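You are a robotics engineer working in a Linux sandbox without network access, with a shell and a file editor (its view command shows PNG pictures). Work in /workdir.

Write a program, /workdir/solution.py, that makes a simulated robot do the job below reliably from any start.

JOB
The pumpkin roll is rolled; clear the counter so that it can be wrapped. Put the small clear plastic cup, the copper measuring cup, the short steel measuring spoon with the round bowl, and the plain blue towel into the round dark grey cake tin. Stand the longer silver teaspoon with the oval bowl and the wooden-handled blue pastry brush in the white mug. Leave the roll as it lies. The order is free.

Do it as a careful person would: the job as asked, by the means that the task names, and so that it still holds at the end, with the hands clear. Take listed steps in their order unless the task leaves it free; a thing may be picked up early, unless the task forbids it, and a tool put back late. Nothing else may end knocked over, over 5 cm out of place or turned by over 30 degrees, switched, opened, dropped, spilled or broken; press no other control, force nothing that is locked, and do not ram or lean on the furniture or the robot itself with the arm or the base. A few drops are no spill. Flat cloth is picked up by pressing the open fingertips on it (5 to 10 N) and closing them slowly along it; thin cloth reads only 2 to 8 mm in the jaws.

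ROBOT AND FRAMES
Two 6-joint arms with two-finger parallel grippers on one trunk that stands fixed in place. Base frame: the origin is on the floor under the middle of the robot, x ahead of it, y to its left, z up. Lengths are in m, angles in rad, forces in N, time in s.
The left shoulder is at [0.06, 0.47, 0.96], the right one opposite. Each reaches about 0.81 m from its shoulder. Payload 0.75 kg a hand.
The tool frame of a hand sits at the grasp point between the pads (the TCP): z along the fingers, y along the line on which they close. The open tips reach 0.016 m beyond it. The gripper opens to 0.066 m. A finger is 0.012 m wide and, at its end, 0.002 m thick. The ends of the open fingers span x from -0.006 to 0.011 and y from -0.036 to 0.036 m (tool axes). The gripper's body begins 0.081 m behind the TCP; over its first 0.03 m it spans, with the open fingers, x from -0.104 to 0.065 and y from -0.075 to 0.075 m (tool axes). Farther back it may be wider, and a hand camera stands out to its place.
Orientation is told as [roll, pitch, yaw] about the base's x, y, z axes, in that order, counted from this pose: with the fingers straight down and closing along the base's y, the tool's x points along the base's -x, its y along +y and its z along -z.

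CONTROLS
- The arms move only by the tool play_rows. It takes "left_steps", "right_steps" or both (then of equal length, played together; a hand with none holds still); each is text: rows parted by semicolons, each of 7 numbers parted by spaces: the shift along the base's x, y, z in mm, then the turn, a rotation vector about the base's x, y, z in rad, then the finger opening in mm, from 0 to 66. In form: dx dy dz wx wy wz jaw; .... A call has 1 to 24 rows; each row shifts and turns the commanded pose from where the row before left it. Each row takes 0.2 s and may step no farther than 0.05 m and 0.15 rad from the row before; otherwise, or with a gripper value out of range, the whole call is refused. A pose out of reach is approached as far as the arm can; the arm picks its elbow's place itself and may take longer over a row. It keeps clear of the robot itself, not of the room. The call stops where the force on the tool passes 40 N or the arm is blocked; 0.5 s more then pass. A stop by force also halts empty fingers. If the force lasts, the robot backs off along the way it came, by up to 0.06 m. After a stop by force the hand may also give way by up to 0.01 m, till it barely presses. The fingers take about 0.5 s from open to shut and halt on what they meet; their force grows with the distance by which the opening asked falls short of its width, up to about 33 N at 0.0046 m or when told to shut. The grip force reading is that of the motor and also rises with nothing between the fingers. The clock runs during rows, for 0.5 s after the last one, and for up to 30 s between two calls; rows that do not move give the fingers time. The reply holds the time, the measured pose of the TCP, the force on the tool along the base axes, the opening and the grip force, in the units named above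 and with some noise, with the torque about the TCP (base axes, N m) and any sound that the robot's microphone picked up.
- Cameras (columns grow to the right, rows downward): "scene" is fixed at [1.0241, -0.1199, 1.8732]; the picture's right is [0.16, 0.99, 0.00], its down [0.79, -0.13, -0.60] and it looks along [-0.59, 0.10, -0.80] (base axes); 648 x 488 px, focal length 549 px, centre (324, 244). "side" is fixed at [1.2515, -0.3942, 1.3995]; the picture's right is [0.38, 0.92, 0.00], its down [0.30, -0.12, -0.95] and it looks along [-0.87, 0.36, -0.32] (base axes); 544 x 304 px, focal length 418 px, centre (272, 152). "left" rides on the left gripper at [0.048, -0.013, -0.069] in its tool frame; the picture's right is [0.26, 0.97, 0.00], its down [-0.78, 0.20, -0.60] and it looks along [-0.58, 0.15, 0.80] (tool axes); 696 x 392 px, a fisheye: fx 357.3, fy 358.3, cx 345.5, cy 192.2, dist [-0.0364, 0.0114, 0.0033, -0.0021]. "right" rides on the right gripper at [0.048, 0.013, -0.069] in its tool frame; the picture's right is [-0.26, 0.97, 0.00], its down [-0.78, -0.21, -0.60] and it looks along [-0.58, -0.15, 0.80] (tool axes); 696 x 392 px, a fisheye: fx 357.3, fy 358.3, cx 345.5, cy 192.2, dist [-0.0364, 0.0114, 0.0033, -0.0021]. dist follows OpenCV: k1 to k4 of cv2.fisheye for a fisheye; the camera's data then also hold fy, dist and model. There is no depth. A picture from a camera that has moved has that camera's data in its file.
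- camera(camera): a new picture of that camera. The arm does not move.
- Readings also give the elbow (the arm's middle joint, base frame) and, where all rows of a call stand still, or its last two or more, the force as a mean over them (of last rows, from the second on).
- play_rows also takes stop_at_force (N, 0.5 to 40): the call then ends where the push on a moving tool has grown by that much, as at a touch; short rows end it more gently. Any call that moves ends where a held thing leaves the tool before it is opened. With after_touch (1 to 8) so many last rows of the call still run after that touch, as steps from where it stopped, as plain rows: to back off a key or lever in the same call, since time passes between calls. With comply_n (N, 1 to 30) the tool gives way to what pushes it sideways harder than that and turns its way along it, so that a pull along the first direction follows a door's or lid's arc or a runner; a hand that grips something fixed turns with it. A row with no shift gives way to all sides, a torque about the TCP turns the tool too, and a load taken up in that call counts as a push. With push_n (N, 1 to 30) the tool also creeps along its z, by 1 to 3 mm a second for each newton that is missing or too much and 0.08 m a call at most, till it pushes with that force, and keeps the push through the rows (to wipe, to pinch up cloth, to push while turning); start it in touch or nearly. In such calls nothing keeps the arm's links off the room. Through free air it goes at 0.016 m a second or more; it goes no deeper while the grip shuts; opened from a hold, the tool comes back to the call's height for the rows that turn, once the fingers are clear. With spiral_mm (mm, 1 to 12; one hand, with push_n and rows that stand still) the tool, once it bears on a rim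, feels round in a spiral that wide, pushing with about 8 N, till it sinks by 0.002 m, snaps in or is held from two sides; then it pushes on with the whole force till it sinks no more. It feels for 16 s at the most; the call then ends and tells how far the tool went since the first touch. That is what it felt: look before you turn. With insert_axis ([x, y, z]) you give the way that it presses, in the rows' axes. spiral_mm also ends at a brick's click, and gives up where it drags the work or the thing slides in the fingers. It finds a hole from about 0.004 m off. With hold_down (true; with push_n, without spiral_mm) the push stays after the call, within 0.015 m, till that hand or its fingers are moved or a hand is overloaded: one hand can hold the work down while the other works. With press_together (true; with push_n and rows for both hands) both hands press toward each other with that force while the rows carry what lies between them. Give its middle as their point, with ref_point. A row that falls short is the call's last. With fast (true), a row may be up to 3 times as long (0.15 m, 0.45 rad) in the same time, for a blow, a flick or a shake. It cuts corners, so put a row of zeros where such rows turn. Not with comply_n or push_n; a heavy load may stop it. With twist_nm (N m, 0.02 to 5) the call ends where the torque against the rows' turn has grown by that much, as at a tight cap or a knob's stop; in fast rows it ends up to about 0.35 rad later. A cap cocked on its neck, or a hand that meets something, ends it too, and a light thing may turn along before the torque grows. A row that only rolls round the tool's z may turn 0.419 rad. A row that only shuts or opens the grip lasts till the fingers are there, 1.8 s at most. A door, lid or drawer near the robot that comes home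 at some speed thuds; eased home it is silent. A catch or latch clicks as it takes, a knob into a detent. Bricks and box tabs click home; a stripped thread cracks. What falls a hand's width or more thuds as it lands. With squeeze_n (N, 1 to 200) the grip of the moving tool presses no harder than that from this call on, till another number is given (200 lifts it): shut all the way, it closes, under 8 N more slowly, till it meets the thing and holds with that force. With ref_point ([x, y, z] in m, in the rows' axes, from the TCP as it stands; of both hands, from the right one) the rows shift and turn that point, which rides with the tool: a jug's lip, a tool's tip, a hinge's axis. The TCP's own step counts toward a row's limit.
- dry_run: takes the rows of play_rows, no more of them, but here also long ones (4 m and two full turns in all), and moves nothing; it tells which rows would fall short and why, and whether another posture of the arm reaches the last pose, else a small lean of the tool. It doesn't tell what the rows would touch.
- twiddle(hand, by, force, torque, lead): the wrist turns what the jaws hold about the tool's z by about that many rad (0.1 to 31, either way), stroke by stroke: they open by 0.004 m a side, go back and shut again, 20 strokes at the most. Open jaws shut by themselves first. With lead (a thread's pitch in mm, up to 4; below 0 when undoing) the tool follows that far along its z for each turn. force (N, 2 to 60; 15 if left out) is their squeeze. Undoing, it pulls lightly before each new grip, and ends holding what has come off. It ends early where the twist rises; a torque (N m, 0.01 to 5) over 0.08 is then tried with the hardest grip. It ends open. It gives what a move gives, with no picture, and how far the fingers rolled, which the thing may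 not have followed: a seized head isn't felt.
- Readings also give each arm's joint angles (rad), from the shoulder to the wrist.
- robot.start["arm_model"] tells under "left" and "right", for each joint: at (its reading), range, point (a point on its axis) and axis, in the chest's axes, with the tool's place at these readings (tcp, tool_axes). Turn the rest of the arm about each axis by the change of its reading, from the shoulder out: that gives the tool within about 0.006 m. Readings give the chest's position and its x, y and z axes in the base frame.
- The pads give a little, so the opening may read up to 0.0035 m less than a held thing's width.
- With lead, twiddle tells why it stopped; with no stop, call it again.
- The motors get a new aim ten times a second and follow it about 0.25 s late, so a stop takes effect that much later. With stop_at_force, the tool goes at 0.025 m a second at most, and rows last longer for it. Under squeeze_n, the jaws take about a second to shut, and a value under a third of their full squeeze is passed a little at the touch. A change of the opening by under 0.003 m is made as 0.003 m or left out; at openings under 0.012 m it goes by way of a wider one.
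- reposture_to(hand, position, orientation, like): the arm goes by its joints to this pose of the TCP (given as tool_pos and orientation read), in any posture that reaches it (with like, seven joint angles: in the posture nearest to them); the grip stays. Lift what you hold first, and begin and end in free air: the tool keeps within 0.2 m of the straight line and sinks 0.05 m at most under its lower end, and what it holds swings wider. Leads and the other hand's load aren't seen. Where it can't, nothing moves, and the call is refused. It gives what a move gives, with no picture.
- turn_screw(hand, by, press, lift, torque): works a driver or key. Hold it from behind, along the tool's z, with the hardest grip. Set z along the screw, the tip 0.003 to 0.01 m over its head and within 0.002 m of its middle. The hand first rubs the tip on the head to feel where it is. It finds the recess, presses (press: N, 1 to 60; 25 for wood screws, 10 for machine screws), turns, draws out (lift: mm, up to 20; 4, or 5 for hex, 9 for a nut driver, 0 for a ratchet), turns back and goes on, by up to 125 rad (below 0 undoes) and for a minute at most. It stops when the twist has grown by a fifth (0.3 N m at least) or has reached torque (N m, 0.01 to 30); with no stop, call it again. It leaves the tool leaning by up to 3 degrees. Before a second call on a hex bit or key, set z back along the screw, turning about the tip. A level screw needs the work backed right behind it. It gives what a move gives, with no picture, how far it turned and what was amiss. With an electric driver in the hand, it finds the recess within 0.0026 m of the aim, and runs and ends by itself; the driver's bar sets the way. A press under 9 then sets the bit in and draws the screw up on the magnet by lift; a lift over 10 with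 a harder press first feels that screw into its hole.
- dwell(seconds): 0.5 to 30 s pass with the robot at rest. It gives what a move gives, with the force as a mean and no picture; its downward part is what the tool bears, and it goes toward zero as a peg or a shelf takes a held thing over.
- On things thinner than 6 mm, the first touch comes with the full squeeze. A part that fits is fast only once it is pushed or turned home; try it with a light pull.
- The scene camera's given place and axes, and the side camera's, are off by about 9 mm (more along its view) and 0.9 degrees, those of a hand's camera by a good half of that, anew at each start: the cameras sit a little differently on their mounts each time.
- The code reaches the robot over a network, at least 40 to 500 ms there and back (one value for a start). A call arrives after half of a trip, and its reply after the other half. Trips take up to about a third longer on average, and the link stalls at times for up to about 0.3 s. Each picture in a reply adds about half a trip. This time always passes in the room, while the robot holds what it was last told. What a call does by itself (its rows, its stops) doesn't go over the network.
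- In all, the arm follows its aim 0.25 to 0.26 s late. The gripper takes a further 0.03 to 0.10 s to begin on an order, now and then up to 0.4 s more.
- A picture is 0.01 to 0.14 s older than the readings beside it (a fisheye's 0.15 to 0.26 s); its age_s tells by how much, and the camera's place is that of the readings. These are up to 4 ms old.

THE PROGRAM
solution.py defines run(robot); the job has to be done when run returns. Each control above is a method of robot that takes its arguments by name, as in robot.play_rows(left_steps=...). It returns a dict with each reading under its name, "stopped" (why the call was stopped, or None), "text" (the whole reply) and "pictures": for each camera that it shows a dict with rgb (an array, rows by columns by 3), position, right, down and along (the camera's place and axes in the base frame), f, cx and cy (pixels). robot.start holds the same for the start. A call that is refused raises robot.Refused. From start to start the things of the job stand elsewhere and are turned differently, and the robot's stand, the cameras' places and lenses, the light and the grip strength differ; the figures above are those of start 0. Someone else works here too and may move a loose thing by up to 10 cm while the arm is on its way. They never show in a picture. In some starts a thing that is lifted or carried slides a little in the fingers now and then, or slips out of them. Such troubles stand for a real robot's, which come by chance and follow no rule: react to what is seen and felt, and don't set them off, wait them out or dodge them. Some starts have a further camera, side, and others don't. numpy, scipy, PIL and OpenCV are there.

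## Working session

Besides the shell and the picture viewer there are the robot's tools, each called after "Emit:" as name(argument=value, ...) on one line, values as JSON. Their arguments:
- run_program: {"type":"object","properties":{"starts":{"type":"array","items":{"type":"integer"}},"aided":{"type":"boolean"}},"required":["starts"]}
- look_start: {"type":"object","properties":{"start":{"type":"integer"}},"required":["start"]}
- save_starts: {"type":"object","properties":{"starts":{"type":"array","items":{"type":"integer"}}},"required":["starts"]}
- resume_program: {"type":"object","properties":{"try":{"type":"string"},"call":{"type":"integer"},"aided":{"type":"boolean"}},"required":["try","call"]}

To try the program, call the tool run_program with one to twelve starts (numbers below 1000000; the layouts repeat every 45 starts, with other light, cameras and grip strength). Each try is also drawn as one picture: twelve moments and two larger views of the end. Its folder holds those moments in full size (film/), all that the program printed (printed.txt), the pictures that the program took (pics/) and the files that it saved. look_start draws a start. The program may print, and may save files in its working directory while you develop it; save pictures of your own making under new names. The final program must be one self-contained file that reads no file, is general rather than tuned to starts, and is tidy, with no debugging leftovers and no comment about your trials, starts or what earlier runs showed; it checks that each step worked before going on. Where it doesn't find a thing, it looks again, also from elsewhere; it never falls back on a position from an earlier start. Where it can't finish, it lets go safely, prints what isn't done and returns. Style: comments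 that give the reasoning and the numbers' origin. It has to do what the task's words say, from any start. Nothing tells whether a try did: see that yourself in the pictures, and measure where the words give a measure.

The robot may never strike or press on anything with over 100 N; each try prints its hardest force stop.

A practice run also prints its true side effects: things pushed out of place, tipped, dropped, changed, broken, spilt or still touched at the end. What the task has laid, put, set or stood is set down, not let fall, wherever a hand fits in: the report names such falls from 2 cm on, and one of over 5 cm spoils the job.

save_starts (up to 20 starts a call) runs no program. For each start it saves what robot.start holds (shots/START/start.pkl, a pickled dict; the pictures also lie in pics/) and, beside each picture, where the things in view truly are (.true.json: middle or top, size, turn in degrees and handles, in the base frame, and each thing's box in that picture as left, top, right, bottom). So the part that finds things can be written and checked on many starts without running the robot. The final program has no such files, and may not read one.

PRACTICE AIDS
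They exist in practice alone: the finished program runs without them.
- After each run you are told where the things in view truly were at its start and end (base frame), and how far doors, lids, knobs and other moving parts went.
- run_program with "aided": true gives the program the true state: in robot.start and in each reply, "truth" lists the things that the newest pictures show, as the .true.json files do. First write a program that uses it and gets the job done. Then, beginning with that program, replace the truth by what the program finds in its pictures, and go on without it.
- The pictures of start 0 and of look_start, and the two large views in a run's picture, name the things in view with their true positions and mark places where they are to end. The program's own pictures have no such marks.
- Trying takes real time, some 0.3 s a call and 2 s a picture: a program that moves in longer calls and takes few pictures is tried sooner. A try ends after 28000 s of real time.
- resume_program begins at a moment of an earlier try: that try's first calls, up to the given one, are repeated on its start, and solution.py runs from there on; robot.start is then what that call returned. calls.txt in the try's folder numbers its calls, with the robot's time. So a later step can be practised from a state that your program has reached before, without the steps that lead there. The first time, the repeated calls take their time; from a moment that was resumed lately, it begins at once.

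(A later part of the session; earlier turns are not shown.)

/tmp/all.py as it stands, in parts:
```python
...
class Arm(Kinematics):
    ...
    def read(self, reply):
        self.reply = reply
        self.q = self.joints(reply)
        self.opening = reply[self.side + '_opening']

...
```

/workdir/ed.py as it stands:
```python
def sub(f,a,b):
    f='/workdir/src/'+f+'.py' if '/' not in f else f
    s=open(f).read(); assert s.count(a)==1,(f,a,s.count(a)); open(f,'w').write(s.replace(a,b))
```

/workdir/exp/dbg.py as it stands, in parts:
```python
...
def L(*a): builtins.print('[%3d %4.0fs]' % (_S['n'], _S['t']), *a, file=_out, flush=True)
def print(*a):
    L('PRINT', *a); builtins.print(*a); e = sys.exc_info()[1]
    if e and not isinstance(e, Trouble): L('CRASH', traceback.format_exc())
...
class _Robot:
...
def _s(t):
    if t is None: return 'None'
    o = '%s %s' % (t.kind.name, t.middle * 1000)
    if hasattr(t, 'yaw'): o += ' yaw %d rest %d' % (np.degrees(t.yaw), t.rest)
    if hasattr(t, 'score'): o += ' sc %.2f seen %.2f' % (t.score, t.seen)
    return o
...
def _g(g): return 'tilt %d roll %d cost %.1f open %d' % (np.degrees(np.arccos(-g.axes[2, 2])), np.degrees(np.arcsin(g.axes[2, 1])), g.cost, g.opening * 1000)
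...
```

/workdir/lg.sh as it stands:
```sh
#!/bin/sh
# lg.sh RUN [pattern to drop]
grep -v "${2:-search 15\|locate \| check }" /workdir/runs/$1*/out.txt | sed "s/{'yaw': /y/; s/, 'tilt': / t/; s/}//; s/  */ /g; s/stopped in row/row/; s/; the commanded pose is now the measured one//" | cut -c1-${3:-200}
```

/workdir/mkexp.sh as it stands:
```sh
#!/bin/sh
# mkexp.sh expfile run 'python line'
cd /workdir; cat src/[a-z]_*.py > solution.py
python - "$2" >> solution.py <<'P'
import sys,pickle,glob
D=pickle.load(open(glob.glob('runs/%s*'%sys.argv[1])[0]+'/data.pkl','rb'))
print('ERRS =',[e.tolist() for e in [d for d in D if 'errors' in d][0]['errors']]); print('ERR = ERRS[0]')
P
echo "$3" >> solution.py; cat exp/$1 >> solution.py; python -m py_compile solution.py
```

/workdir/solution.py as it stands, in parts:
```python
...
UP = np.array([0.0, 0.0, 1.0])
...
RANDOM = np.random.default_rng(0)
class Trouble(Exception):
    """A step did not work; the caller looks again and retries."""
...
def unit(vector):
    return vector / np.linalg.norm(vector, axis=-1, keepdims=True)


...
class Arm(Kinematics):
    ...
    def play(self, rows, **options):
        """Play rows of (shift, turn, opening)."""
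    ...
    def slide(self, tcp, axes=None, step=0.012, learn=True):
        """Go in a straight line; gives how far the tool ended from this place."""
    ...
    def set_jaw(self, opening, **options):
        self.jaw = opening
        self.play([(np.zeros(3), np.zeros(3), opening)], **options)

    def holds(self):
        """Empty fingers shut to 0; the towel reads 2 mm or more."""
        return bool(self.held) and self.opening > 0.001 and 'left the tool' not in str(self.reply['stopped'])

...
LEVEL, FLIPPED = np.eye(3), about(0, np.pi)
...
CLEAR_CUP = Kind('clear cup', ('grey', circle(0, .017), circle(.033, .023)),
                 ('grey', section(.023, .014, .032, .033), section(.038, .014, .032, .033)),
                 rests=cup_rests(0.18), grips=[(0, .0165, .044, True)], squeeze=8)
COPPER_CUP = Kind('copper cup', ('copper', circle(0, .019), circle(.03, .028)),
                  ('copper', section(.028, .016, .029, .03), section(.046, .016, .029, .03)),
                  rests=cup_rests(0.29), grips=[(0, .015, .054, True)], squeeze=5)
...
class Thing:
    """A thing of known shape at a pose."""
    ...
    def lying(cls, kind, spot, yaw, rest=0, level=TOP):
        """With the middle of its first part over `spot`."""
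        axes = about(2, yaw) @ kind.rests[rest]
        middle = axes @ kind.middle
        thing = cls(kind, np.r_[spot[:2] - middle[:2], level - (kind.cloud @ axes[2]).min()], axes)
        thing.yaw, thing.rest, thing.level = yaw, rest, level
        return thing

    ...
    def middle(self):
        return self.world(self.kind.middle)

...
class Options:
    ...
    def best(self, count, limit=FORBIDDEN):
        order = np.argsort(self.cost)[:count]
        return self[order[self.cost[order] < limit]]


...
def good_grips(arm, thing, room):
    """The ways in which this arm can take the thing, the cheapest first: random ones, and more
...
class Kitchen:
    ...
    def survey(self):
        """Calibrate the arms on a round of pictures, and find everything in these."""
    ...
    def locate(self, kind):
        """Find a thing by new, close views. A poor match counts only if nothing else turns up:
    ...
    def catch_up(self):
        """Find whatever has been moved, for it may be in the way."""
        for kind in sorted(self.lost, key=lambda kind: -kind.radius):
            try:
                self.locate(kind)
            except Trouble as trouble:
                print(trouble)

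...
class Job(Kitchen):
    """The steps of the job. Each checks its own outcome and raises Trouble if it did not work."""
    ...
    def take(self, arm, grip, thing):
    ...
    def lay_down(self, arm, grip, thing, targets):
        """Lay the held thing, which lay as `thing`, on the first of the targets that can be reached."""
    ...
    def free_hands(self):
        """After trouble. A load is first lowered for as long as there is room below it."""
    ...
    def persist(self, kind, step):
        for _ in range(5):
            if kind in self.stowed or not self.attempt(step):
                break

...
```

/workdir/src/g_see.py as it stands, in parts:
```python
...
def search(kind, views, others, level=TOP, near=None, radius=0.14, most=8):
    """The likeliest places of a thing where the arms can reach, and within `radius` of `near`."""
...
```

```bash
cd /workdir && ./mkexp.sh e12.py 022_start8 'TINAT=[.455,.296,0]; SPOON=[([.45,.106,0],1.57)]; OFFSET=(-.0016,-.0057,0); TRIALS=[("Q",0,s,du) for s in (5,15) for du in (-.009,-.006,-.003,0,.003)]*5'; ./lg.sh 027_start0 'zzzz' 220 | grep -n "copper" | sed -n 1,14p;  ./lg.sh 027_start24 'zzzz' 220 | grep -n "copper" | sed -n 1,10p
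```

```text
5:[ 50 90s] search 15 copper cup [611. 70.5 925. ] yaw 77 rest 0 sc 0.51 seen 2.80 ['0.22', '0.16'] TRUE@50 [618. 79. 925.] y78.0 t180 3s
33:[ 88 183s] === stow copper cup
34:[ 88 183s] locate copper cup
35:[ 95 195s] search 3 copper cup [610.5 70. 925. ] yaw 77 rest 0 sc 0.59 seen 2.13 [] TRUE@95 [618. 79. 925.] y78.0 t180 0s
44:[105 214s] === stow copper cup
45:[105 214s] locate copper cup
46:[108 218s] search 1 copper cup [592.5 87.5 925. ] yaw 343 rest 0 sc 0.37 seen 0.38 ['0.16', '0.14'] TRUE@108 [604. 94. 925.] y55.0 t180 1s
47:[115 230s] search 3 copper cup [593. 86.5 925. ] yaw 53 rest 0 sc 0.62 seen 2.13 [] TRUE@115 [604. 94. 925.] y55.0 t180 0s
58:[137 268s] search 2 copper cup [541. 337. 929.] yaw 137 rest 0 sc 0.59 seen 1.17 [] TRUE@137 [540. 343. 929.] y137.0 t180 0s
134:[288 559s] search 1 copper cup [404.5 663.5 932.4] yaw 165 rest 4 sc 0.16 seen 0.20 ['0.13', '0.13'] TRUE@288 [540. 343. 929.] y137.0 t180 1s
5:[ 50 88s] search 15 copper cup [614. 120. 925.] yaw 77 rest 0 sc 0.53 seen 2.96 ['0.21', '0.14'] TRUE@50 [618. 129. 925.] y78.0 t180 4s
28:[ 81 171s] === stow copper cup
29:[ 81 171s] locate copper cup
30:[ 88 181s] search 3 copper cup [614.5 120. 925. ] yaw 77 rest 0 sc 0.68 seen 1.75 [] TRUE@88 [618. 129. 925.] y78.0 t180 0s
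41:[100 207s] === stow copper cup
42:[100 207s] locate copper cup
43:[103 211s] search 1 copper cup [416.5 696.5 932.5] yaw 257 rest 2 sc 0.24 seen 0.08 ['0.09', '0.08'] TRUE@103 [501. 394. 929.] y-141.0 t180 1s
45:[110 223s] search 3 copper cup [505.5 399.5 929. ] yaw 219 rest 0 sc 0.67 seen 1.66 [] TRUE@110 [501. 394. 929.] y-141.0 t180 0s
122:[270 544s] search 1 copper cup [416.5 696.5 932.5] yaw 257 rest 2 sc 0.24 seen 0.08 ['0.09', '0.04'] TRUE@270 [501. 394. 929.] y-141.0 t180 1s
```

Emit:
resume_program(try="022_start8", call=94, aided=true)

```text
start 8: the program ran to its end; ended at 1077 s after 627 calls; force stops 0; side effects: none; picture: runs/029_start8/film.png
truly, at the start (base frame, m): small clear cup middle [0.545, 0.117, 0.936], turned 132.0 degrees; cake tin middle [0.455, 0.3, 0.947], turned 90.0 degrees; copper measuring cup middle [0.568, 0.079, 0.925], turned 78.0 degrees; steel measuring spoon middle [0.45, 0.134, 0.917], turned 90.0 degrees; plain tea towel middle [0.469, 0.51, 0.912], its own corners [[0.571, 0.429, 0.91], [0.572, 0.435, 0.912], [0.564, 0.433, 0.914], [0.562, 0.431, 0.916]], 26% lying open; teaspoon middle [0.345, 0.086, 0.917], turned -34.0 degrees; mug middle [0.56, -0.154, 0.957], turned -139.0 degrees; pastry brush middle [0.47, -0.024, 0.916], turned 176.0 degrees; dial middle [0.51, -0.31, 0.958], turned to 0.0 degrees (shut 0.0, open 355.0); stand mixer speed dial middle [0.575, -0.667, 1.198], turned to 0.0 degrees (shut 0.0, open 120.0); kitchen timer middle [0.51, -0.31, 0.927], turned 100.0 degrees; kitchen scale middle [0.59, -0.46, 0.919], turned 90.0 degrees; left sink cover middle [0.57, 0.307, 0.903], turned 90.0 degrees; stand mixer head middle [0.649, -0.74, 1.196], turned to -0.0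 degrees (shut 0.0, open 50.0); kitchen scale tare button middle [0.676, -0.405, 0.929], slid to -0.0 (shut 0.0, open 0.002)
truly, at the end (base frame, m): small clear cup middle [0.525, 0.28, 0.934], turned -164.0 degrees; cake tin middle [0.455, 0.3, 0.947], turned 90.0 degrees; copper measuring cup middle [0.547, 0.09, 0.925], turned 100.0 degrees; steel measuring spoon middle [0.45, 0.134, 0.917], turned 90.0 degrees; plain tea towel middle [0.469, 0.51, 0.912], its own corners [[0.571, 0.429, 0.91], [0.572, 0.435, 0.912], [0.564, 0.433, 0.914], [0.562, 0.431, 0.916]], 26% lying open; teaspoon middle [0.345, 0.086, 0.917], turned -34.0 degrees; mug middle [0.56, -0.154, 0.957], turned -139.0 degrees; pastry brush middle [0.47, -0.024, 0.916], turned 176.0 degrees; left sink cover middle [0.57, 0.307, 0.903], turned 90.0 degrees; dial middle [0.51, -0.31, 0.958], turned to 0.0 degrees (shut 0.0, open 355.0); kitchen timer middle [0.51, -0.31, 0.927], turned 100.0 degrees; pill vial cap middle [0.7, -0.25, 0.984], turned 90.0 degrees; red pill vial middle [0.7, -0.25, 0.949], turned 90.0 degrees; dark sugared towel middle [0.913, -0.033, 0.918], its own corners [[0.956, -0.168, 0.918], [1.092, 0.172, 0.914], [0.761, 0.2, 0.914], [0.861, -0.093, 0.918]], 73% lying open; stand mixer speed dial middle [0.575, -0.667, 1.198], turned to 0.0 degrees (shut 0.0, open 120.0); water bottle middle [0.8, -0.25, 1.009], turned 90.0 degrees
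truly, parts that move: dial turns from 0 (shut) to 355 (open) degrees: 0 at the start, 0 to 0 on the way, 0 at the end; stand mixer speed dial turns from 0 (shut) to 120 (open) degrees: 0 at the start, 0 to 0 on the way, 0 at the end; stand mixer head turns from 0 (shut) to 50 (open) degrees: -0 at the start, -0 to -0 on the way, -0 at the end; kitchen scale tare button slides from 0 (shut) to 2 (open) mm: -0 at the start, -0 to -0 on the way, -0 at the end
38 miss [1.  0.2 1.9] at [1.  0.2 1.9] turn [-0.5 -0.2  0. ] dF [0. 0. 0.] grip 14.8 open [54.3 -1. ] ([0.582, 0.064, 0.925], 118.0, 180)
Q 0 15 -0.006 tilt 43 miss [ 0.2 -0.3  2.3] at [ 0.2 -0.3  2.3] turn [-0.5 -0.1  0.1] dF [0. 0. 0.] grip 13.9 open [54.1 53.6 53.6 53.3 53.1] ([0.566, 0.077, 0.925], 116.0, 180)
Q 0 15 -0.003 tilt 34 miss [0.1 0.1 3. ] at [0.1 0.1 3. ] turn [-0.1 -0.2 -0.1] dF [0. 0. 0.] grip 14.9 open [55.2 53.9 53.9 53.7 53.5] ([0.572, 0.08, 0.925], 116.0, 180)
Q 0 15 0 tilt 45 miss [ 0.7 -0.8  2.5] at [ 0.7 -0.8  2.5] turn [ 0.  -0.1  0.1] dF [0. 0. 0.] grip 14.0 open [54.4 54.4 54.4 54.3 54. ] ([0.567, 0.081, 0.925], 116.0, 180)
Q 0 15 0.003 tilt 39 miss [-0.1  0.8  2.2] at [-0.1  0.8  2.2] turn [-0.3  0.   0.1] dF [0. 0. 0.] grip 13.9 open [54.  53.9 53.8 53.5 53.1] ([0.571, 0.081, 0.925], 115.0, 180)
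Q 0 5 -0.009 tilt 35 miss [0.5 1.  2.9] at [0.5 1.  2.9] turn [-0.3 -0.4  0.2] dF [0. 0. 0.] grip 3.4 open [53.5 -1. ] ([0.573, 0.078, 0.925], 122.0, 180)
Q 0 5 -0.006 tilt 44 miss [0.3 0.5 1.9] at [0.3 0.5 1.9] turn [ 0.1 -0.5 -0. ] dF [0. 0. 0.] grip 7.4 open [54.3 54.2 54.2 53.7 53.4 53.2] ([0.566, 0.079, 0.925], 123.0, 180)
Q 0 5 -0.003 tilt 38 miss [-0.1  0.7  1.9] at [-0.1  0.7  1.9] turn [-0.1  0.2  0.1] dF [0. 0. 0.] grip 4.7 open [54.4 54.4 54.4 54.  53.4 53.1] ([0.571, 0.08, 0.925], 121.0, 180)
Q 0 5 0 tilt 41 miss [ 2.9 -1.2  6.6] at [ 2.9 -1.2  6.6] turn [-0.5 -1.   0. ] dF [0. 0. 0.] grip 4.3 open [52.5 -1. ] ([0.568, 0.084, 0.925], 115.0, 180)
Q 0 5 0.003 tilt 39 miss [-0.7 -1.3  1.8] at [-0.7 -1.3  1.8] turn [-0.2  0.1 -0.3] dF [0. 0. 0.] grip 3.0 open [54.3 -1. ] ([0.567, 0.088, 0.925], 112.0, 180)
Q 0 15 -0.009 tilt 39 miss [ 0.6 -1.9  2.3] at [ 0.6 -1.9  2.3] turn [-0.4 -0.5 -0.2] dF [0. 0. 0.] grip 14.8 open [54.4 53.8 53.8 53.6 53.4] ([0.566, 0.078, 0.925], 111.0, 180)
Q 0 15 -0.006 tilt 37 miss [ 0.5 -0.6  2.5] at [ 0.5 -0.6  2.5] turn [-0.2 -0.5  0. ] dF [0. 0. 0.] grip 15.0 open [54.4 -1. ] ([0.59, 0.063, 0.925], 111.0, 180)
Q 0 15 -0.003 tilt 43 miss [1.2 1.  1.9] at [1.2 1.  1.9] turn [-0.1 -0.4  0.3] dF [0. 0. 0.] grip 14.6 open [54.2 54.2 54.2 54.1 53.8] ([0.575, 0.078, 0.925], 111.0, 180)
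Q 0 15 0 tilt 39 miss [ 0.1 -0.3  3. ] at [ 0.1 -0.3  3. ] turn [-0.3 -0.4 -0.4] dF [0. 0. 0.] grip 14.3 open [54.1 53.9 53.9 53.5 53.1] ([0.569, 0.08, 0.925], 111.0, 180)
Q 0 15 0.003 tilt 35 miss [0.3 0.2 2.8] at [0.3 0.2 2.8] turn [-0.1 -0.3 -0.1] dF [0. 0. 0.] grip 14.8 open [54. -1.] ([0.547, 0.09, 0.925], 100.0, 180)
```

```bash
cd /workdir && sort -k3,3n -k4,4g -s runs/029_start8/printed.txt | sed 's/ at .*grip/ grip/' | cut -c1-190
```

```text
Q 0 5 -0.009 tilt 44 miss [0.  0.4 4.5] grip 3.8 open [52.3 -1. ] ([0.575, 0.068, 0.925], 87.0, 180)
Q 0 5 -0.009 tilt 43 miss [1.2 0.4 3.2] grip 7.6 open [54.7 54.7 54.7 54.5 54.3 54. ] ([0.568, 0.081, 0.925], 122.0, 180)
Q 0 5 -0.009 tilt 28 miss [0.3 1.2 2.5] grip 3.5 open [53.6 -1. ] ([0.549, 0.106, 0.925], 102.0, 180)
Q 0 5 -0.009 tilt 34 miss [-0.7 -0.3  2.4] grip 4.9 open [53.6 -1. ] ([0.568, 0.076, 0.925], 106.0, 180)
Q 0 5 -0.009 tilt 35 miss [0.5 1.  2.9] grip 3.4 open [53.5 -1. ] ([0.573, 0.078, 0.925], 122.0, 180)
Q 0 5 -0.006 tilt 37 miss [ 0.  -0.5  2.5] grip 6.7 open [54.3 54.3 54.3 53.6 53.3 53. ] ([0.568, 0.081, 0.925], 87.0, 180)
Q 0 5 -0.006 tilt 41 miss [1.  0.3 2. ] grip 5.7 open [54.9 -1. ] ([0.571, 0.081, 0.925], 118.0, 180)
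Q 0 5 -0.006 tilt 24 miss [0.9 1.5 1.9] grip 5.9 open [54.4 -1. ] ([0.551, 0.105, 0.925], 101.0, 180)
Q 0 5 -0.006 tilt 38 miss [ 0.7 -0.2  3.1] grip 4.6 open [54.2 54.1 54.1 53.7 53.2 53. ] ([0.567, 0.08, 0.925], 107.0, 180)
Q 0 5 -0.006 tilt 44 miss [0.3 0.5 1.9] grip 7.4 open [54.3 54.2 54.2 53.7 53.4 53.2] ([0.566, 0.079, 0.925], 123.0, 180)
Q 0 5 -0.003 tilt 41 miss [1.9 1.4 3.1] grip 6.5 open [55.6 55.  55.  53.5 53.3 53.1] ([0.565, 0.074, 0.925], 90.0, 180)
Q 0 5 -0.003 tilt 35 miss [1.8 0.4 2.4] grip 11.0 open [54.4 54.6 54.6 54.4 54.2 53.9] ([0.565, 0.078, 0.925], 117.0, 180)
Q 0 5 -0.003 tilt 30 miss [-0.4 -0.6  1.8] grip 4.5 open [54.9 54.9 54.9 54.5 54.3 54. ] ([0.566, 0.088, 0.925], 101.0, 180)
Q 0 5 -0.003 tilt 32 miss [ 0.8 -0.2  3.2] grip 5.0 open [55.5 -1. ] ([0.567, 0.079, 0.925], 104.0, 180)
Q 0 5 -0.003 tilt 38 miss [-0.1  0.7  1.9] grip 4.7 open [54.4 54.4 54.4 54.  53.4 53.1] ([0.571, 0.08, 0.925], 121.0, 180)
Q 0 5 0 tilt 37 miss [-0.7 -1.4  2.7] grip 5.0 open [54.3 -1. ] ([0.562, 0.076, 0.925], 90.0, 180)
Q 0 5 0 tilt 30 miss [-1.1 -1.6  1.6] grip 7.3 open [54.3 54.3 54.3 54.  53.5 53.2] ([0.568, 0.076, 0.925], 116.0, 180)
Q 0 5 0 tilt 42 miss [1.4 0.5 2.9] grip 7.0 open [54.9 54.9 54.9 54.7 54.5 54.2] ([0.567, 0.08, 0.925], 100.0, 180)
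Q 0 5 0 tilt 33 miss [1.2 0.6 3.2] grip 6.8 open [54.5 -1. ] ([0.562, 0.082, 0.925], 105.0, 180)
Q 0 5 0 tilt 41 miss [ 2.9 -1.2  6.6] grip 4.3 open [52.5 -1. ] ([0.568, 0.084, 0.925], 115.0, 180)
Q 0 5 0.003 tilt 38 miss [-0.3 -0.1  2.3] grip 4.4 open [53.4 51.4 -1. ] ([0.559, 0.081, 0.925], 108.0, 180)
Q 0 5 0.003 tilt 37 miss [ 0.9 -1.1  4.2] grip 4.9 open [53. -1.] ([0.561, 0.087, 0.925], 119.0, 180)
Q 0 5 0.003 tilt 38 miss [-0.6 -0.9  2.7] grip 4.5 open [54.4 -1. ] ([0.567, 0.083, 0.925], 95.0, 180)
Q 0 5 0.003 tilt 40 miss [0.7 1.2 2.6] grip 4.8 open [55.  54.9 54.9 54.2 54.  53.5] ([0.57, 0.082, 0.925], 105.0, 180)
Q 0 5 0.003 tilt 39 miss [-0.7 -1.3  1.8] grip 3.0 open [54.3 -1. ] ([0.567, 0.088, 0.925], 112.0, 180)
Q 0 15 -0.009 tilt 36 miss [ 0.5 -0.1  1.7] grip 13.8 open [53.5 -1. ] ([0.574, 0.067, 0.925], 122.0, 180)
Q 0 15 -0.009 tilt 36 miss [ 0.  -0.1  5.1] grip 13.4 open [52.6 -1. ] ([0.578, 0.072, 0.925], 126.0, 180)
Q 0 15 -0.009 tilt 35 miss [-0.   0.4  2.1] grip 13.4 open [53.4 -1. ] ([0.581, 0.064, 0.925], 102.0, 180)
Q 0 15 -0.009 tilt 38 miss [1.  0.2 1.9] grip 14.8 open [54.3 -1. ] ([0.582, 0.064, 0.925], 118.0, 180)
Q 0 15 -0.009 tilt 39 miss [ 0.6 -1.9  2.3] grip 14.8 open [54.4 53.8 53.8 53.6 53.4] ([0.566, 0.078, 0.925], 111.0, 180)
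Q 0 15 -0.006 tilt 36 miss [-0.5 -0.5  1.9] grip 14.6 open [54.2 54.2 54.2 54.1 53.8] ([0.566, 0.08, 0.925], 121.0, 180)
Q 0 15 -0.006 tilt 42 miss [ 1.5 -0.4  3.2] grip 14.0 open [53.8 45.6 -1. ] ([0.577, 0.07, 0.925], 102.0, 180)
Q 0 15 -0.006 tilt 40 miss [0.9 0.6 2.6] grip 14.5 open [54.1 53.5 53.5 53.3 53. ] ([0.569, 0.082, 0.925], 104.0, 180)
Q 0 15 -0.006 tilt 43 miss [ 0.2 -0.3  2.3] grip 13.9 open [54.1 53.6 53.6 53.3 53.1] ([0.566, 0.077, 0.925], 116.0, 180)
Q 0 15 -0.006 tilt 37 miss [ 0.5 -0.6  2.5] grip 15.0 open [54.4 -1. ] ([0.59, 0.063, 0.925], 111.0, 180)
Q 0 15 -0.003 tilt 31 miss [-0.5  0.4  1.7] grip 15.2 open [54.2 54.2 54.2 54.1 53.8] ([0.566, 0.077, 0.925], 121.0, 180)
Q 0 15 -0.003 tilt 37 miss [1.4 0.7 2.3] grip 14.9 open [54.8 53.7 53.7 53.5 53.2] ([0.572, 0.08, 0.925], 104.0, 180)
Q 0 15 -0.003 tilt 38 miss [2.5 2.2 2.5] grip 14.6 open [53.6 53.6 53.6 53.5 53. ] ([0.569, 0.081, 0.925], 104.0, 180)
Q 0 15 -0.003 tilt 34 miss [0.1 0.1 3. ] grip 14.9 open [55.2 53.9 53.9 53.7 53.5] ([0.572, 0.08, 0.925], 116.0, 180)
Q 0 15 -0.003 tilt 43 miss [1.2 1.  1.9] grip 14.6 open [54.2 54.2 54.2 54.1 53.8] ([0.575, 0.078, 0.925], 111.0, 180)
Q 0 15 0 tilt 33 miss [ 0.9 -2.3  5.3] grip 13.5 open [52.5 45.4 -1. ] ([0.565, 0.077, 0.925], 122.0, 180)
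Q 0 15 0 tilt 36 miss [0.5 0.6 1.8] grip 13.0 open [54.4 33.3 -1. ] ([0.552, 0.092, 0.925], 121.0, 180)
Q 0 15 0 tilt 40 miss [-0.1  1.5  2.8] grip 14.3 open [53.7 53.7 53.7 53.6 53. ] ([0.569, 0.078, 0.925], 104.0, 180)
Q 0 15 0 tilt 45 miss [ 0.7 -0.8  2.5] grip 14.0 open [54.4 54.4 54.4 54.3 54. ] ([0.567, 0.081, 0.925], 116.0, 180)
Q 0 15 0 tilt 39 miss [ 0.1 -0.3  3. ] grip 14.3 open [54.1 53.9 53.9 53.5 53.1] ([0.569, 0.08, 0.925], 111.0, 180)
Q 0 15 0.003 tilt 36 miss [ 0.1 -0.2  2.3] grip 15.1 open [54.4 54.4 54.4 54.3 54.1] ([0.568, 0.08, 0.925], 121.0, 180)
Q 0 15 0.003 tilt 39 miss [ 0.1 -1.4  2.1] grip 13.9 open [52.1 49.7 49.7 49.5 -1. ] ([0.549, 0.108, 0.925], 102.0, 180)
Q 0 15 0.003 tilt 38 miss [-0.7 -0.8  2.7] grip 13.9 open [54.6 54.6 54.6 54.5 54.2] ([0.568, 0.078, 0.925], 103.0, 180)
Q 0 15 0.003 tilt 39 miss [-0.1  0.8  2.2] grip 13.9 open [54.  53.9 53.8 53.5 53.1] ([0.571, 0.081, 0.925], 115.0, 180)
Q 0 15 0.003 tilt 35 miss [0.3 0.2 2.8] grip 14.8 open [54. -1.] ([0.547, 0.09, 0.925], 100.0, 180)
```

```bash
cd /workdir && cp -r src src_v5 && python - <<'E'
from ed import sub
sub('i_plan', """    # bears on its very rim: the tips' lowest corners go down on the counter, just past its middle.
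""", """    # bears on its very rim: the tips' lowest corners go down on the counter, abreast of its middle.
""")
sub('i_plan', """    corner = (tips * weight).sum(1) / weight.sum(1) - 0.003 * axes[..., 2]
    tcp += np.where(upside_down[:, None], np.c_[(point - corner)[:, :2], thing.level - 0.002 - lowest],""",
"""    corner = (tips * weight).sum(1) / weight.sum(1)
    tcp += np.where(upside_down[:, None], np.c_[(point - corner)[:, :2], thing.level - 0.003 - lowest],""")
sub('f_things', """    Each grip is (x, z, width, round): where the fingers take it, by a round body or a flat handle.\"\"\"

    def __init__(self, name, *parts, rests=(LEVEL,), grips=(), squeeze=200):
        self.name, self.grips, self.squeeze = name, np.array(grips), squeeze
""", """    Each grip is (x, z, width, round): where the fingers take it, by a round body or a flat handle.
    They `squeeze` it with so many newtons as they close, and once it is off the counter.\"\"\"

    def __init__(self, name, *parts, rests=(LEVEL,), grips=(), squeeze=(200, 200)):
        self.name, self.grips, self.squeeze = name, np.array(grips), squeeze
""")
sub('f_things', "# The cups are squeezed lightly: plastic gives, and a hard grip pushes a tapered wall out of the pads.",
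 "# The fingers close lightly on the cups: plastic gives, and a tapered wall shoots out of a hard grip.")
sub('f_things', "True)], squeeze=8)", "True)], squeeze=(8, 8))")
sub('f_things', "True)], squeeze=5)", "True)], squeeze=(5, 18))")
sub('k_job', "arm.set_jaw(0, squeeze_n=kind.squeeze)", "arm.set_jaw(0, squeeze_n=kind.squeeze[0])")
sub('k_job', """        arm.slide(way.tcp + way.back, way.axes)
        if not arm.holds():
            raise Trouble('the %s has slipped out' % kind.name)

    def open_hand""", """        if kind.squeeze[1] > kind.squeeze[0]:       # 10 mm up, where a poor grip gives way harmlessly
            arm.slide(way.tcp + 0.014 * unit(way.back), way.axes, 0.008)
            arm.play([(np.zeros(3), np.zeros(3), 0)] * 4, squeeze_n=kind.squeeze[1])
        arm.slide(way.tcp + way.back, way.axes)
        if not arm.holds():
            raise Trouble('the %s has slipped out' % kind.name)

    def open_hand""")
E
cat > exp/e13.py <<'E'

_rows = []
def run(robot):
    robot = _Robot(robot)
    job = Job(robot); job.survey()
    job.persist(CLEAR_CUP, partial(job.stow, CLEAR_CUP))
    _S['pics'] = -10000
    home = None
    for du in DUS:
        L('=== trial', du)
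        try:
            job.locate(COPPER_CUP); job.catch_up()
            thing, room = job.things[COPPER_CUP], job.room(without=COPPER_CUP)
            home = home or thing
            arm = job.arms[0]
            options = good_grips(arm, thing, room).best(8)
            grip = options[RANDOM.integers(len(options))]
            grip.tcp = grip.tcp + du * unit(grip.axes[:, 2] * (1, 1, 0))
            L('TRIAL', du, _s(thing), _g(grip))
            job.take(arm, grip, thing)
            z = np.zeros(3)
            arm.play([(s * 0.03 * UP, z, 0) for s in (1, -1, 1, -1, 1, -1)])
            L('HELD', du, '%.1f' % (arm.opening * 1000))
            job.lay_down(arm, grip, thing, [Thing.lying(COPPER_CUP, home.middle, thing.yaw), thing])
        except Exception as t:
            L('FAIL', du, t); job.free_hands()
E
cat src/[a-z]_*.py exp/dbg.py > solution.py; echo 'DUS=[0,-.002]*7' >> solution.py; cat exp/e13.py >> solution.py; python -m py_compile solution.py
```

```text
(no output)
```

Emit:
run_program(starts=[24,0,6], aided=true)

```text
start 24: the program ran to its end; ended at 833 s after 471 calls; force stops 0; side effects: none; picture: runs/030_start24/film.png
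truly, at the start (base frame, m): small clear cup middle [0.595, 0.167, 0.936], turned 132.0 degrees; cake tin middle [0.505, 0.35, 0.947], turned 90.0 degrees; copper measuring cup middle [0.618, 0.129, 0.925], turned 78.0 degrees; steel measuring spoon middle [0.5, 0.184, 0.917], turned 90.0 degrees; plain tea towel middle [0.519, 0.56, 0.912], its own corners [[0.621, 0.479, 0.91], [0.622, 0.485, 0.912], [0.614, 0.483, 0.914], [0.612, 0.481, 0.916]], 26% lying open; teaspoon middle [0.42, 0.161, 0.917], turned -61.0 degrees; mug middle [0.551, -0.093, 0.957], turned 157.0 degrees; pastry brush middle [0.43, 0.06, 0.916], turned 180.0 degrees; stand mixer speed dial middle [0.625, -0.617, 1.198], turned to 0.0 degrees (shut 0.0, open 120.0); dial middle [0.56, -0.26, 0.958], turned to 0.0 degrees (shut 0.0, open 355.0); kitchen timer middle [0.56, -0.26, 0.927], turned 100.0 degrees; kitchen scale middle [0.64, -0.41, 0.919], turned 90.0 degrees
truly, at the end (base frame, m): small clear cup middle [0.571, 0.322, 0.933], turned -174.0 degrees; cake tin middle [0.505, 0.35, 0.947], turned 90.0 degrees; copper measuring cup middle [0.516, 0.212, 0.927], turned 17.0 degrees; steel measuring spoon middle [0.497, 0.183, 0.913], turned 95.0 degrees; plain tea towel middle [0.519, 0.56, 0.912], its own corners [[0.621, 0.479, 0.91], [0.622, 0.485, 0.912], [0.614, 0.483, 0.914], [0.612, 0.481, 0.916]], 26% lying open; teaspoon middle [0.42, 0.161, 0.917], turned -61.0 degrees; mug middle [0.551, -0.093, 0.957], turned 157.0 degrees; pastry brush middle [0.43, 0.06, 0.916], turned 180.0 degrees; left sink cover middle [0.62, 0.357, 0.903], turned 90.0 degrees; dial middle [0.56, -0.26, 0.958], turned to 0.0 degrees (shut 0.0, open 355.0); kitchen timer middle [0.56, -0.26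, 0.927], turned 100.0 degrees; stand mixer speed dial middle [0.625, -0.617, 1.198], turned to 0.0 degrees (shut 0.0, open 120.0); kitchen scale middle [0.64, -0.41, 0.919], turned 90.0 degrees
truly, parts that move: stand mixer speed dial turns from 0 (shut) to 120 (open) degrees: 0 at the start, 0 to 0 on the way, 0 at the end; dial turns from 0 (shut) to 355 (open) degrees: 0 at the start, 0 to 0 on the way, 0 at the end; kitchen scale tare button slides from 0 (shut) to 2 (open) mm: -0 at the start, -0 to -0 on the way, -0 at the end

start 0: the program ran to its end; ended at 756 s after 427 calls; force stops 0; side effects: none; picture: runs/030_start0/film.png
truly, at the start (base frame, m): small clear cup middle [0.595, 0.117, 0.936], turned 132.0 degrees; cake tin middle [0.505, 0.3, 0.947], turned 90.0 degrees; copper measuring cup middle [0.618, 0.079, 0.925], turned 78.0 degrees; steel measuring spoon middle [0.5, 0.134, 0.917], turned 90.0 degrees; plain tea towel middle [0.519, 0.51, 0.912], its own corners [[0.621, 0.429, 0.91], [0.622, 0.435, 0.912], [0.614, 0.433, 0.914], [0.612, 0.431, 0.916]], 26% lying open; teaspoon middle [0.4, 0.08, 0.917], turned -180.0 degrees; mug middle [0.61, -0.032, 0.957], turned -171.0 degrees; pastry brush middle [0.43, 0.01, 0.916], turned 180.0 degrees; dial middle [0.56, -0.31, 0.958], turned to 0.0 degrees (shut 0.0, open 355.0); kitchen timer middle [0.56, -0.31, 0.927], turned 100.0 degrees; stand mixer speed dial middle [0.625, -0.667, 1.198], turned to 0.0 degrees (shut 0.0, open 120.0); kitchen scale middle [0.64, -0.46, 0.919], turned 90.0 degrees; left sink cover middle [0.62, 0.307, 0.903], turned 90.0 degrees
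truly, at the end (base frame, m): small clear cup middle [0.543, 0.267, 0.94], turned 159.0 degrees; cake tin middle [0.505, 0.3, 0.947], turned 90.0 degrees; copper measuring cup middle [0.616, 0.079, 0.925], turned 85.0 degrees; steel measuring spoon middle [0.5, 0.134, 0.917], turned 90.0 degrees; plain tea towel middle [0.519, 0.51, 0.912], its own corners [[0.621, 0.429, 0.91], [0.622, 0.435, 0.912], [0.614, 0.433, 0.914], [0.612, 0.431, 0.916]], 26% lying open; teaspoon middle [0.4, 0.08, 0.917], turned -180.0 degrees; mug middle [0.61, -0.032, 0.957], turned -171.0 degrees; pastry brush middle [0.43, 0.01, 0.916], turned 180.0 degrees; left sink cover middle [0.62, 0.307, 0.903], turned 90.0 degrees; dial middle [0.56, -0.31, 0.958], turned to 0.0 degrees (shut 0.0, open 355.0); kitchen timer middle [0.56, -0.31, 0.927], turned 100.0 degrees; pill vial cap middle [0.75, -0.25, 0.984], turned 90.0 degrees; red pill vial middle [0.75, -0.25, 0.949], turned 90.0 degrees; dark sugared towel middle [0.963, -0.033, 0.918], its own corners [[1.006, -0.168, 0.918], [1.142, 0.172, 0.914], [0.811, 0.2, 0.914], [0.911, -0.093, 0.918]], 73% lying open; stand mixer speed dial middle [0.625, -0.667, 1.198], turned to 0.0 degrees (shut 0.0, open 120.0); water bottle middle [0.85, -0.25, 1.009], turned 90.0 degrees
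truly, parts that move: dial turns from 0 (shut) to 355 (open) degrees: 0 at the start, 0 to 0 on the way, 0 at the end; stand mixer speed dial turns from 0 (shut) to 120 (open) degrees: 0 at the start, 0 to 0 on the way, 0 at the end; kitchen scale tare button slides from 0 (shut) to 2 (open) mm: -0 at the start, -0 to -0 on the way, -0 at the end

start 6: the program ran to its end; ended at 697 s after 380 calls; force stops 5, the hardest at 40 N; side effects: clear cup was dropped, not set down; small clear cup was let fall 17 cm into its place; picture: runs/030_start6/film.png
truly, at the start (base frame, m): small clear cup middle [0.595, 0.018, 0.936], turned 132.0 degrees; cake tin middle [0.505, 0.2, 0.947], turned 90.0 degrees; copper measuring cup middle [0.618, -0.021, 0.925], turned 78.0 degrees; steel measuring spoon middle [0.5, 0.034, 0.917], turned 90.0 degrees; plain tea towel middle [0.519, 0.41, 0.912], its own corners [[0.621, 0.329, 0.91], [0.622, 0.335, 0.912], [0.614, 0.334, 0.914], [0.612, 0.331, 0.916]], 26% lying open; teaspoon middle [0.44, -0.041, 0.917], turned -177.0 degrees; mug middle [0.654, -0.218, 0.957], turned -66.0 degrees; pastry brush middle [0.43, -0.09, 0.916], turned -180.0 degrees; pumpkin roll middle [0.53, 0.582, 0.945]; steel handled bowl middle [0.478, 0.751, 0.984], turned -110.0 degrees; right sink cover middle [0.619, 0.503, 0.903], turned 90.0 degrees
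truly, at the end (base frame, m): small clear cup middle [0.458, 0.185, 0.93], turned -4.0 degrees; cake tin middle [0.505, 0.2, 0.947], turned 90.0 degrees; copper measuring cup middle [0.619, -0.019, 0.925], turned 81.0 degrees; steel measuring spoon middle [0.5, 0.034, 0.917], turned 90.0 degrees; plain tea towel middle [0.519, 0.41, 0.912], its own corners [[0.621, 0.329, 0.91], [0.622, 0.335, 0.912], [0.614, 0.334, 0.914], [0.612, 0.331, 0.916]], 26% lying open; teaspoon middle [0.44, -0.041, 0.917], turned -177.0 degrees; mug middle [0.654, -0.218, 0.957], turned -66.0 degrees; pastry brush middle [0.43, -0.09, 0.916], turned -180.0 degrees; left sink cover middle [0.619, 0.207, 0.903], turned 90.0 degrees; dial middle [0.56, -0.41, 0.958], turned to 0.0 degrees (shut 0.0, open 355.0); kitchen timer middle [0.56, -0.41, 0.927], turned 100.0 degrees; pill vial cap middle [0.75, -0.35, 0.984], turned 90.0 degrees; red pill vial middle [0.75, -0.35, 0.949], turned 90.0 degrees; dark sugared towel middle [0.963, -0.133, 0.918], its own corners [[1.006, -0.267, 0.918], [1.142, 0.072, 0.914], [0.811, 0.1, 0.914], [0.912, -0.193, 0.918]], 73% lying open; water bottle middle [0.85, -0.35, 1.009], turned 90.0 degrees; kitchen scale middle [0.64, -0.56, 0.919], turned 90.0 degrees
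truly, parts that move: dial turns from 0 (shut) to 355 (open) degrees: 0 at the start, 0 to 0 on the way, 0 at the end; kitchen scale tare button slides from 0 (shut) to 2 (open) mm: -0 at the start, -0 to -0 on the way, -0 at the end
the left arm stopped: stopped in row 9 (left hand): the held thing left the tool; the commanded pose is now the measured one
```

```bash
cd /workdir && for r in runs/030*; do echo $r; python - $r <<'E'
import sys,re
t=open(sys.argv[1]+'/out.txt').read().split('=== trial')[1:]
for b in t:
    g=lambda p:(re.search(p,b) or [0,'-'])[1]
    print(b.split()[0], g(r'TRIAL \S+ copper cup (\[.*?\] yaw \d+ rest \d)'), g(r'(tilt \d+ roll -?\d+)'), g(r'reach miss (\[.*?\])'), 'shut', g(r'shut opening ([\d.]+)'), 'lift', g(r'lifted opening ([\d.]+)'), 'held', g(r'HELD \S+ ([\d.]+)'), g(r'FAIL \S+ (.*)')[:70])
E
done
```

```text
runs/030_start0
0 [611.   70.5 925. ] yaw 77 rest 0 tilt 45 roll 4 [-0.2  0.7  4.4] shut 53.6 lift 53.2 held 53.2 -
-0.002 [611.  70. 925.] yaw 77 rest 0 tilt 44 roll 3 [ 0.9 -0.3  2.1] shut 54.7 lift - held - the left arm stopped: stopped in row 4 (left hand): the held thing lef
0 [623.5  49.5 925. ] yaw 86 rest 0 tilt 51 roll 0 [ 0.  -0.4  2.4] shut 54.7 lift 54.0 held 54.0 -
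-0.002 [611.  72. 925.] yaw 88 rest 0 tilt 42 roll -4 [0.2 0.4 4.1] shut 53.6 lift 53.2 held 53.2 -
0 [611.  70. 925.] yaw 86 rest 0 tilt 39 roll 2 [-0.2  0.4  3.6] shut 55.5 lift - held - the left arm stopped: stopped in row 4 (left hand): the held thing lef
-0.002 [611.5  71.  925. ] yaw 84 rest 0 tilt 46 roll 6 [1.6 0.  4.2] shut 54.3 lift 40.7 held 40.7 the left arm stopped: stopped in row 5 (left hand): the held thing lef
0 [628.5  47.  925. ] yaw 81 rest 0 tilt 46 roll -1 [0.9 0.4 2.6] shut 54.3 lift 53.2 held 53.2 -
-0.002 [609.   69.5 925. ] yaw 81 rest 0 tilt 43 roll -2 [0.5 0.1 3.8] shut 54.7 lift 52.8 held 52.8 -
0 [607.5  67.5 925. ] yaw 84 rest 0 tilt 43 roll 0 [ 0.5 -0.6  3. ] shut 55.9 lift 53.6 held 53.6 -
-0.002 [614.   70.5 925. ] yaw 81 rest 0 tilt 46 roll 5 [0.4 0.1 4.3] shut 54.0 lift - held - the left arm stopped: stopped in row 5 (left hand): the held thing lef
0 [599.   79.5 925. ] yaw 77 rest 0 tilt 40 roll 3 [1.5 0.8 2.7] shut 54.7 lift 53.6 held 53.6 -
-0.002 [611.   72.5 925. ] yaw 77 rest 0 tilt 47 roll 1 [1.1 1.4 3.3] shut 54.0 lift - held - the left arm stopped: stopped in row 4 (left hand): the held thing lef
0 [624.  52. 925.] yaw 81 rest 0 tilt 48 roll 3 [1.3 1.1 3.6] shut 54.7 lift 53.2 held 53.2 -
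-0.002 [612.5  72.  925. ] yaw 86 rest 0 tilt 41 roll -3 [1.1 1.1 3.4] shut 54.0 lift 53.6 held 53.6 -
runs/030_start24
0 [614.5 120.  925. ] yaw 77 rest 0 tilt 39 roll 1 [0.9 1.6 3.9] shut 55.9 lift 48.6 held 48.6 -
-0.002 [618.5 114.  925. ] yaw 77 rest 0 tilt 38 roll 4 [1.1 0.3 3.3] shut 54.6 lift 54.1 held 54.1 -
0 [613. 121. 925.] yaw 77 rest 0 tilt 36 roll 6 [-0.5 -2.9  4.3] shut 54.1 lift 52.8 held 49.4 -
-0.002 [612.5 117.  925. ] yaw 72 rest 0 tilt 42 roll -1 [ 2.3 -1.   5.7] shut 54.3 lift 51.7 held 51.7 -
0 [614. 123. 925.] yaw 70 rest 0 tilt 36 roll 1 [-0.8 -1.7  4. ] shut 54.9 lift - held - the left arm stopped: stopped in row 6 (left hand): the held thing lef
-0.002 [608.  133.5 925. ] yaw 79 rest 0 tilt 43 roll -1 [0.1 0.4 3. ] shut 54.6 lift 54.1 held 54.1 -
0 [615. 119. 925.] yaw 77 rest 0 tilt 40 roll 3 [ 1.2 -0.5  4.7] shut 54.3 lift - held - the left arm stopped: stopped in row 5 (left hand): the held thing lef
-0.002 [607.5 127.  925. ] yaw 79 rest 0 tilt 35 roll -1 [ 2.6 -0.4  3.5] shut 55.4 lift - held - the left arm stopped: stopped in row 7 (left hand): the held thing lef
0 [564.5 132.  925. ] yaw 37 rest 0 tilt 27 roll -2 [0.3 0.5 3.6] shut 54.6 lift 54.1 held 54.1 -
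-0.002 [564.5 132.5 925. ] yaw 37 rest 0 tilt 27 roll 3 [ 1.4 -0.   2.9] shut 54.3 lift 53.6 held 53.6 -
0 [562.5 134.5 925. ] yaw 37 rest 0 tilt 27 roll -3 [1.2 1.  3.2] shut 54.1 lift 53.6 held 53.6 -
-0.002 [562.5 134.5 925. ] yaw 37 rest 0 tilt 32 roll 2 [0.2 0.6 2.3] shut 55.4 lift 47.1 held - the left arm stopped: stopped in row 6 (left hand): the held thing lef
0 [506.5 219.5 925. ] yaw 11 rest 1 tilt 24 roll 0 [ 0.4 -0.1  1.3] shut 51.5 lift 51.0 held 51.0 no place to lay the copper cup down
-0.002 [507.  211.5 925. ] yaw 14 rest 1 tilt 22 roll 0 [ 0.5  0.7 -2. ] shut 50.4 lift 49.7 held 49.7 no place to lay the copper cup down
runs/030_start6
0 [610. -30. 925.] yaw 79 rest 0 tilt 51 roll 3 [-0.1  1.1  4.4] shut 53.9 lift 53.6 held 53.6 -
-0.002 [609. -31. 925.] yaw 77 rest 0 tilt 54 roll 6 [-2.8 -1.9  5.5] shut 53.6 lift 53.2 held 52.8 -
0 [608.5 -30.5 925. ] yaw 77 rest 0 tilt 52 roll 5 [ 0.3 -0.3  5. ] shut 53.6 lift 52.8 held 52.8 -
-0.002 [613.  -27.5 925. ] yaw 77 rest 0 tilt 51 roll 8 [0.7 0.8 4.1] shut 52.8 lift - held - the left arm stopped: stopped in row 4 (left hand): the held thing lef
0 [608.5 -26.  925. ] yaw 79 rest 0 tilt 50 roll 7 [ 1.5 -0.9  4.2] shut 53.6 lift - held - the left arm stopped: stopped in row 5 (left hand): the force on the t
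-0.002 [605.  -18.5 925. ] yaw 79 rest 0 tilt 46 roll 3 [1.2 1.7 4.6] shut 53.9 lift 53.6 held 53.6 the left arm stopped: stopped in row 3 (left hand): the force on the t
0 - - - shut - lift - held - the left arm stopped: stopped in row 4 (left hand): the force on the t
-0.002 - - - shut - lift - held - the left arm stopped: stopped in row 4 (left hand): the force on the t
0 - - - shut - lift - held - the left arm stopped: stopped in row 9 (left hand): the force on the t
-0.002 [609.  -27.5 925. ] yaw 81 rest 0 tilt 50 roll 3 [0.6 1.3 3.2] shut 53.9 lift 53.6 held 53.2 -
0 [611.  -31.5 925. ] yaw 81 rest 0 tilt 52 roll 1 [ 0.4 -0.2  4.4] shut 54.2 lift 53.9 held 53.9 -
-0.002 [609.  -28.5 925. ] yaw 79 rest 0 tilt 51 roll 2 [-0.2 -0.1  4.6] shut 54.2 lift 53.6 held 53.6 -
0 [611. -28. 925.] yaw 79 rest 0 tilt 52 roll 2 [-0.5 -0.1  3.2] shut 54.2 lift 53.9 held 53.9 -
-0.002 [610. -30. 925.] yaw 79 rest 0 tilt 53 roll 2 [-0.6 -1.   4. ] shut 53.9 lift 53.6 held 53.6 -
```

```bash
cd /workdir && ./lg.sh 030_start6 'search \| check \|locate ' 330 | sed -n 1,22p; grep "STOPPED" runs/030_start6/out.txt | cut -c1-420; sed -n 64,74p runs/030_start6/calls.txt; grep -c . runs/020_start6/out.txt; ./lg.sh 020_start6 'search \| check \|locate ' 150 | sed -n 3,14p
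```

```text
[ 50 91s] calibrate True 15 8s
[ 50 91s] towel (array([511.3, 413.3, 910. ]), 315.16) [0.519, 0.41, 0.912]
[ 50 91s] === stow clear cup
[ 57 130s] direct 9.6 ('left', 'tilt 44 roll 13 cost 8.2 open 66', 'x 0.000', 'drop', 'tilt 32 roll 10 cost 1.4 open 65') 1s
[ 65 148s] reach miss [-0.3 -0.2 -0.3] turn [ 0.3 -0. 0.1] F [-1.2 0.5 5.5]
[ 66 150s] shut opening 48.3 grip 6.5
[ 67 152s] lifted opening 48.3
[ 67 152s] drop tilt 33 roll 10 cost 1.4 open 65 [545.7 180.2 944.7] lean 18 end 1
[ 68 156s] STOPPED row 9 (left hand): the held thing left the tool time: 156.3 left_tool_pos: [0.5425, 0.1815, 1.0871] left_orientation: [0.255, -0.664, -0.824] left_force: [5.3, -1.1, 4.1] left_ft_torque: [0.11, 0.27, 0.04] left_opening: 0.0206 left_grasp_force: 0.0 left_joint angles: [0.572, 0.258, 0.0, 1.297, -0.124, 0.892, -
[ 68 156s] SOUND thud
[ 68 156s] PRINT the left arm stopped: row 9 (left hand): the held thing left the tool
[ 68 156s] let go at opening 20.6
[ 69 158s] === stow clear cup
[ 89 195s] === trial 0
[ 97 214s] TRIAL 0 copper cup [610. -30. 925.] yaw 79 rest 0 sc 0.59 seen 2.17 tilt 51 roll 3 cost 3.9 open 66
[105 229s] reach miss [-0.1 1.1 4.4] turn [-0.2 0. 0. ] F [-24.2 18.6 3.2]
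[106 230s] shut opening 53.9 grip 7.3
[109 235s] lifted opening 53.6
[110 237s] HELD 0 53.6
[114 242s] reach miss [-0.2 -1.2 2.8] turn [-0. -0.1 -0.2] F [-23.1 19.7 0.8]
[114 242s] let go at opening 53.6
[116 245s] === trial -0.002
[ 68  156s] STOPPED stopped in row 9 (left hand): the held thing left the tool; the commanded pose is now the measured one time: 156.3 left_tool_pos: [0.5425, 0.1815, 1.0871] left_orientation: [0.255, -0.664, -0.824] left_force: [5.3, -1.1, 4.1] left_ft_torque: [0.11, 0.27, 0.04] left_opening: 0.0206 left_grasp_force: 0.0 left_joint angles: [0.572, 0.258, 0.0, 1.297, -0.124, 0.892, -0.12] left_elbow: [0.173, 0.397, 1
[187  369s] STOPPED stopped in row 4 (left hand): the held thing left the tool; the commanded pose is now the measured one time: 369.1 left_tool_pos: [0.6039, -0.0206, 0.9504] left_orientation: [0.258, -0.93, -1.004] left_force: [-9.8, 9.6, -2.6] left_ft_torque: [-0.32, -0.19, 0.03] left_opening: 0.0458 left_grasp_force: 4.5 left_joint angles: [0.747, 0.897, 0.0, 0.789, -0.105, 0.504, -0.059] left_elbow: [0.2591, 0.2
[208  408s] STOPPED stopped in row 5 (left hand): the force on the tool passed its limit at 40 N (the readings are from after the stop); the commanded pose is now the measured one time: 408.2 left_tool_pos: [0.6053, -0.0163, 0.9414] left_orientation: [0.248, -0.89, -1.122] left_force: [-16.5, 12.9, -3.2] left_ft_torque: [-0.29, -0.26, 0.07] left_opening: 0.0536 left_grasp_force: 6.4 left_joint angles: [0.707, 0.92, 0
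[239  461s] STOPPED stopped in row 3 (left hand): the force on the tool passed its limit at 40 N (the readings are from after the stop); the commanded pose is now the measured one time: 460.6 left_tool_pos: [0.6055, -0.0211, 0.9492] left_orientation: [0.11, -0.859, -0.979] left_force: [-27.5, 22.2, -3.7] left_ft_torque: [-0.25, -0.23, 0.03] left_opening: 0.0661 left_grasp_force: 0.1 left_joint angles: [0.707, 0.988, 
[241  463s] STOPPED stopped in row 4 (left hand): the force on the tool passed its limit at 40 N (the readings are from after the stop); the commanded pose is now the measured one time: 462.9 left_tool_pos: [0.6023, -0.0194, 0.9948] left_orientation: [0.157, -0.911, -1.024] left_force: [-20.8, 17.0, -3.6] left_ft_torque: [-0.01, -0.14, 0.03] left_opening: 0.0661 left_grasp_force: 0.1 left_joint angles: [0.709, 0.909,
[243  465s] STOPPED stopped in row 4 (left hand): the force on the tool passed its limit at 40 N (the readings are from after the stop); the commanded pose is now the measured one time: 465.4 left_tool_pos: [0.5997, -0.0172, 1.0354] left_orientation: [0.199, -0.951, -1.065] left_force: [-27.1, 22.9, -7.7] left_ft_torque: [-0.14, -0.32, 0.03] left_opening: 0.0661 left_grasp_force: 0.0 left_joint angles: [0.709, 0.859,
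[245  469s] STOPPED stopped in row 9 (left hand): the force on the tool passed its limit at 40 N (the readings are from after the stop); the commanded pose is now the measured one time: 468.7 left_tool_pos: [0.5817, -0.0053, 1.1142] left_orientation: [0.738, -0.822, -1.633] left_force: [-19.0, 17.4, -10.2] left_ft_torque: [-0.17, -0.3, 0.0] left_opening: 0.0661 left_grasp_force: 0.0 left_joint angles: [0.738, 0.709, 
64 146.0 s play_rows
65 147.6 s play_rows
66 149.8 s play_rows
67 152.1 s play_rows
68 156.3 s play_rows
69 157.5 s play_rows
70 158.3 s reposture_to
71 161.7 s play_rows
72 161.8 s camera
73 168.7 s play_rows
74 170.1 s dwell
157
[ 50 91s] === stow clear cup
[ 57 128s] direct 8.0 ('left', 'tilt 42 roll 8 cost 6.6 open 66', 'x 0.000', 'drop', 'tilt 33 roll 6 cost 1.4 open 65') 1s
[ 65 144s] reach miss [-0.5 0.4 -2.3] turn [-0. 0.2 -0.1] F [ 5.2 -5.4 7. ]
[ 66 146s] shut opening 47.9 grip 7.1
[ 67 148s] lifted opening 47.9
[ 67 148s] drop tilt 33 roll 6 cost 1.4 open 65 [535.3 162.5 939.8] lean 17 end -1
[ 71 155s] reach miss [1.1 1.3 0.1] turn [ 0.1 -0.2 0.3] F [3.3 0.1 7.4]
[ 71 155s] let go at opening 47.9
[ 78 164s] === stow copper cup
[ 85 176s] direct 8.6 ('left', 'tilt 52 roll 1 cost 3.8 open 66', 'x 0.000', 'drop', 'tilt 33 roll 1 cost 4.8 open 66') 1s
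[ 93 191s] reach miss [-0.6 -1.5 2.6] turn [-0.2 0.1 -0.1] F [-15.3 13.7 2.6]
[ 94 192s] shut opening 54.6 grip 10.4
```

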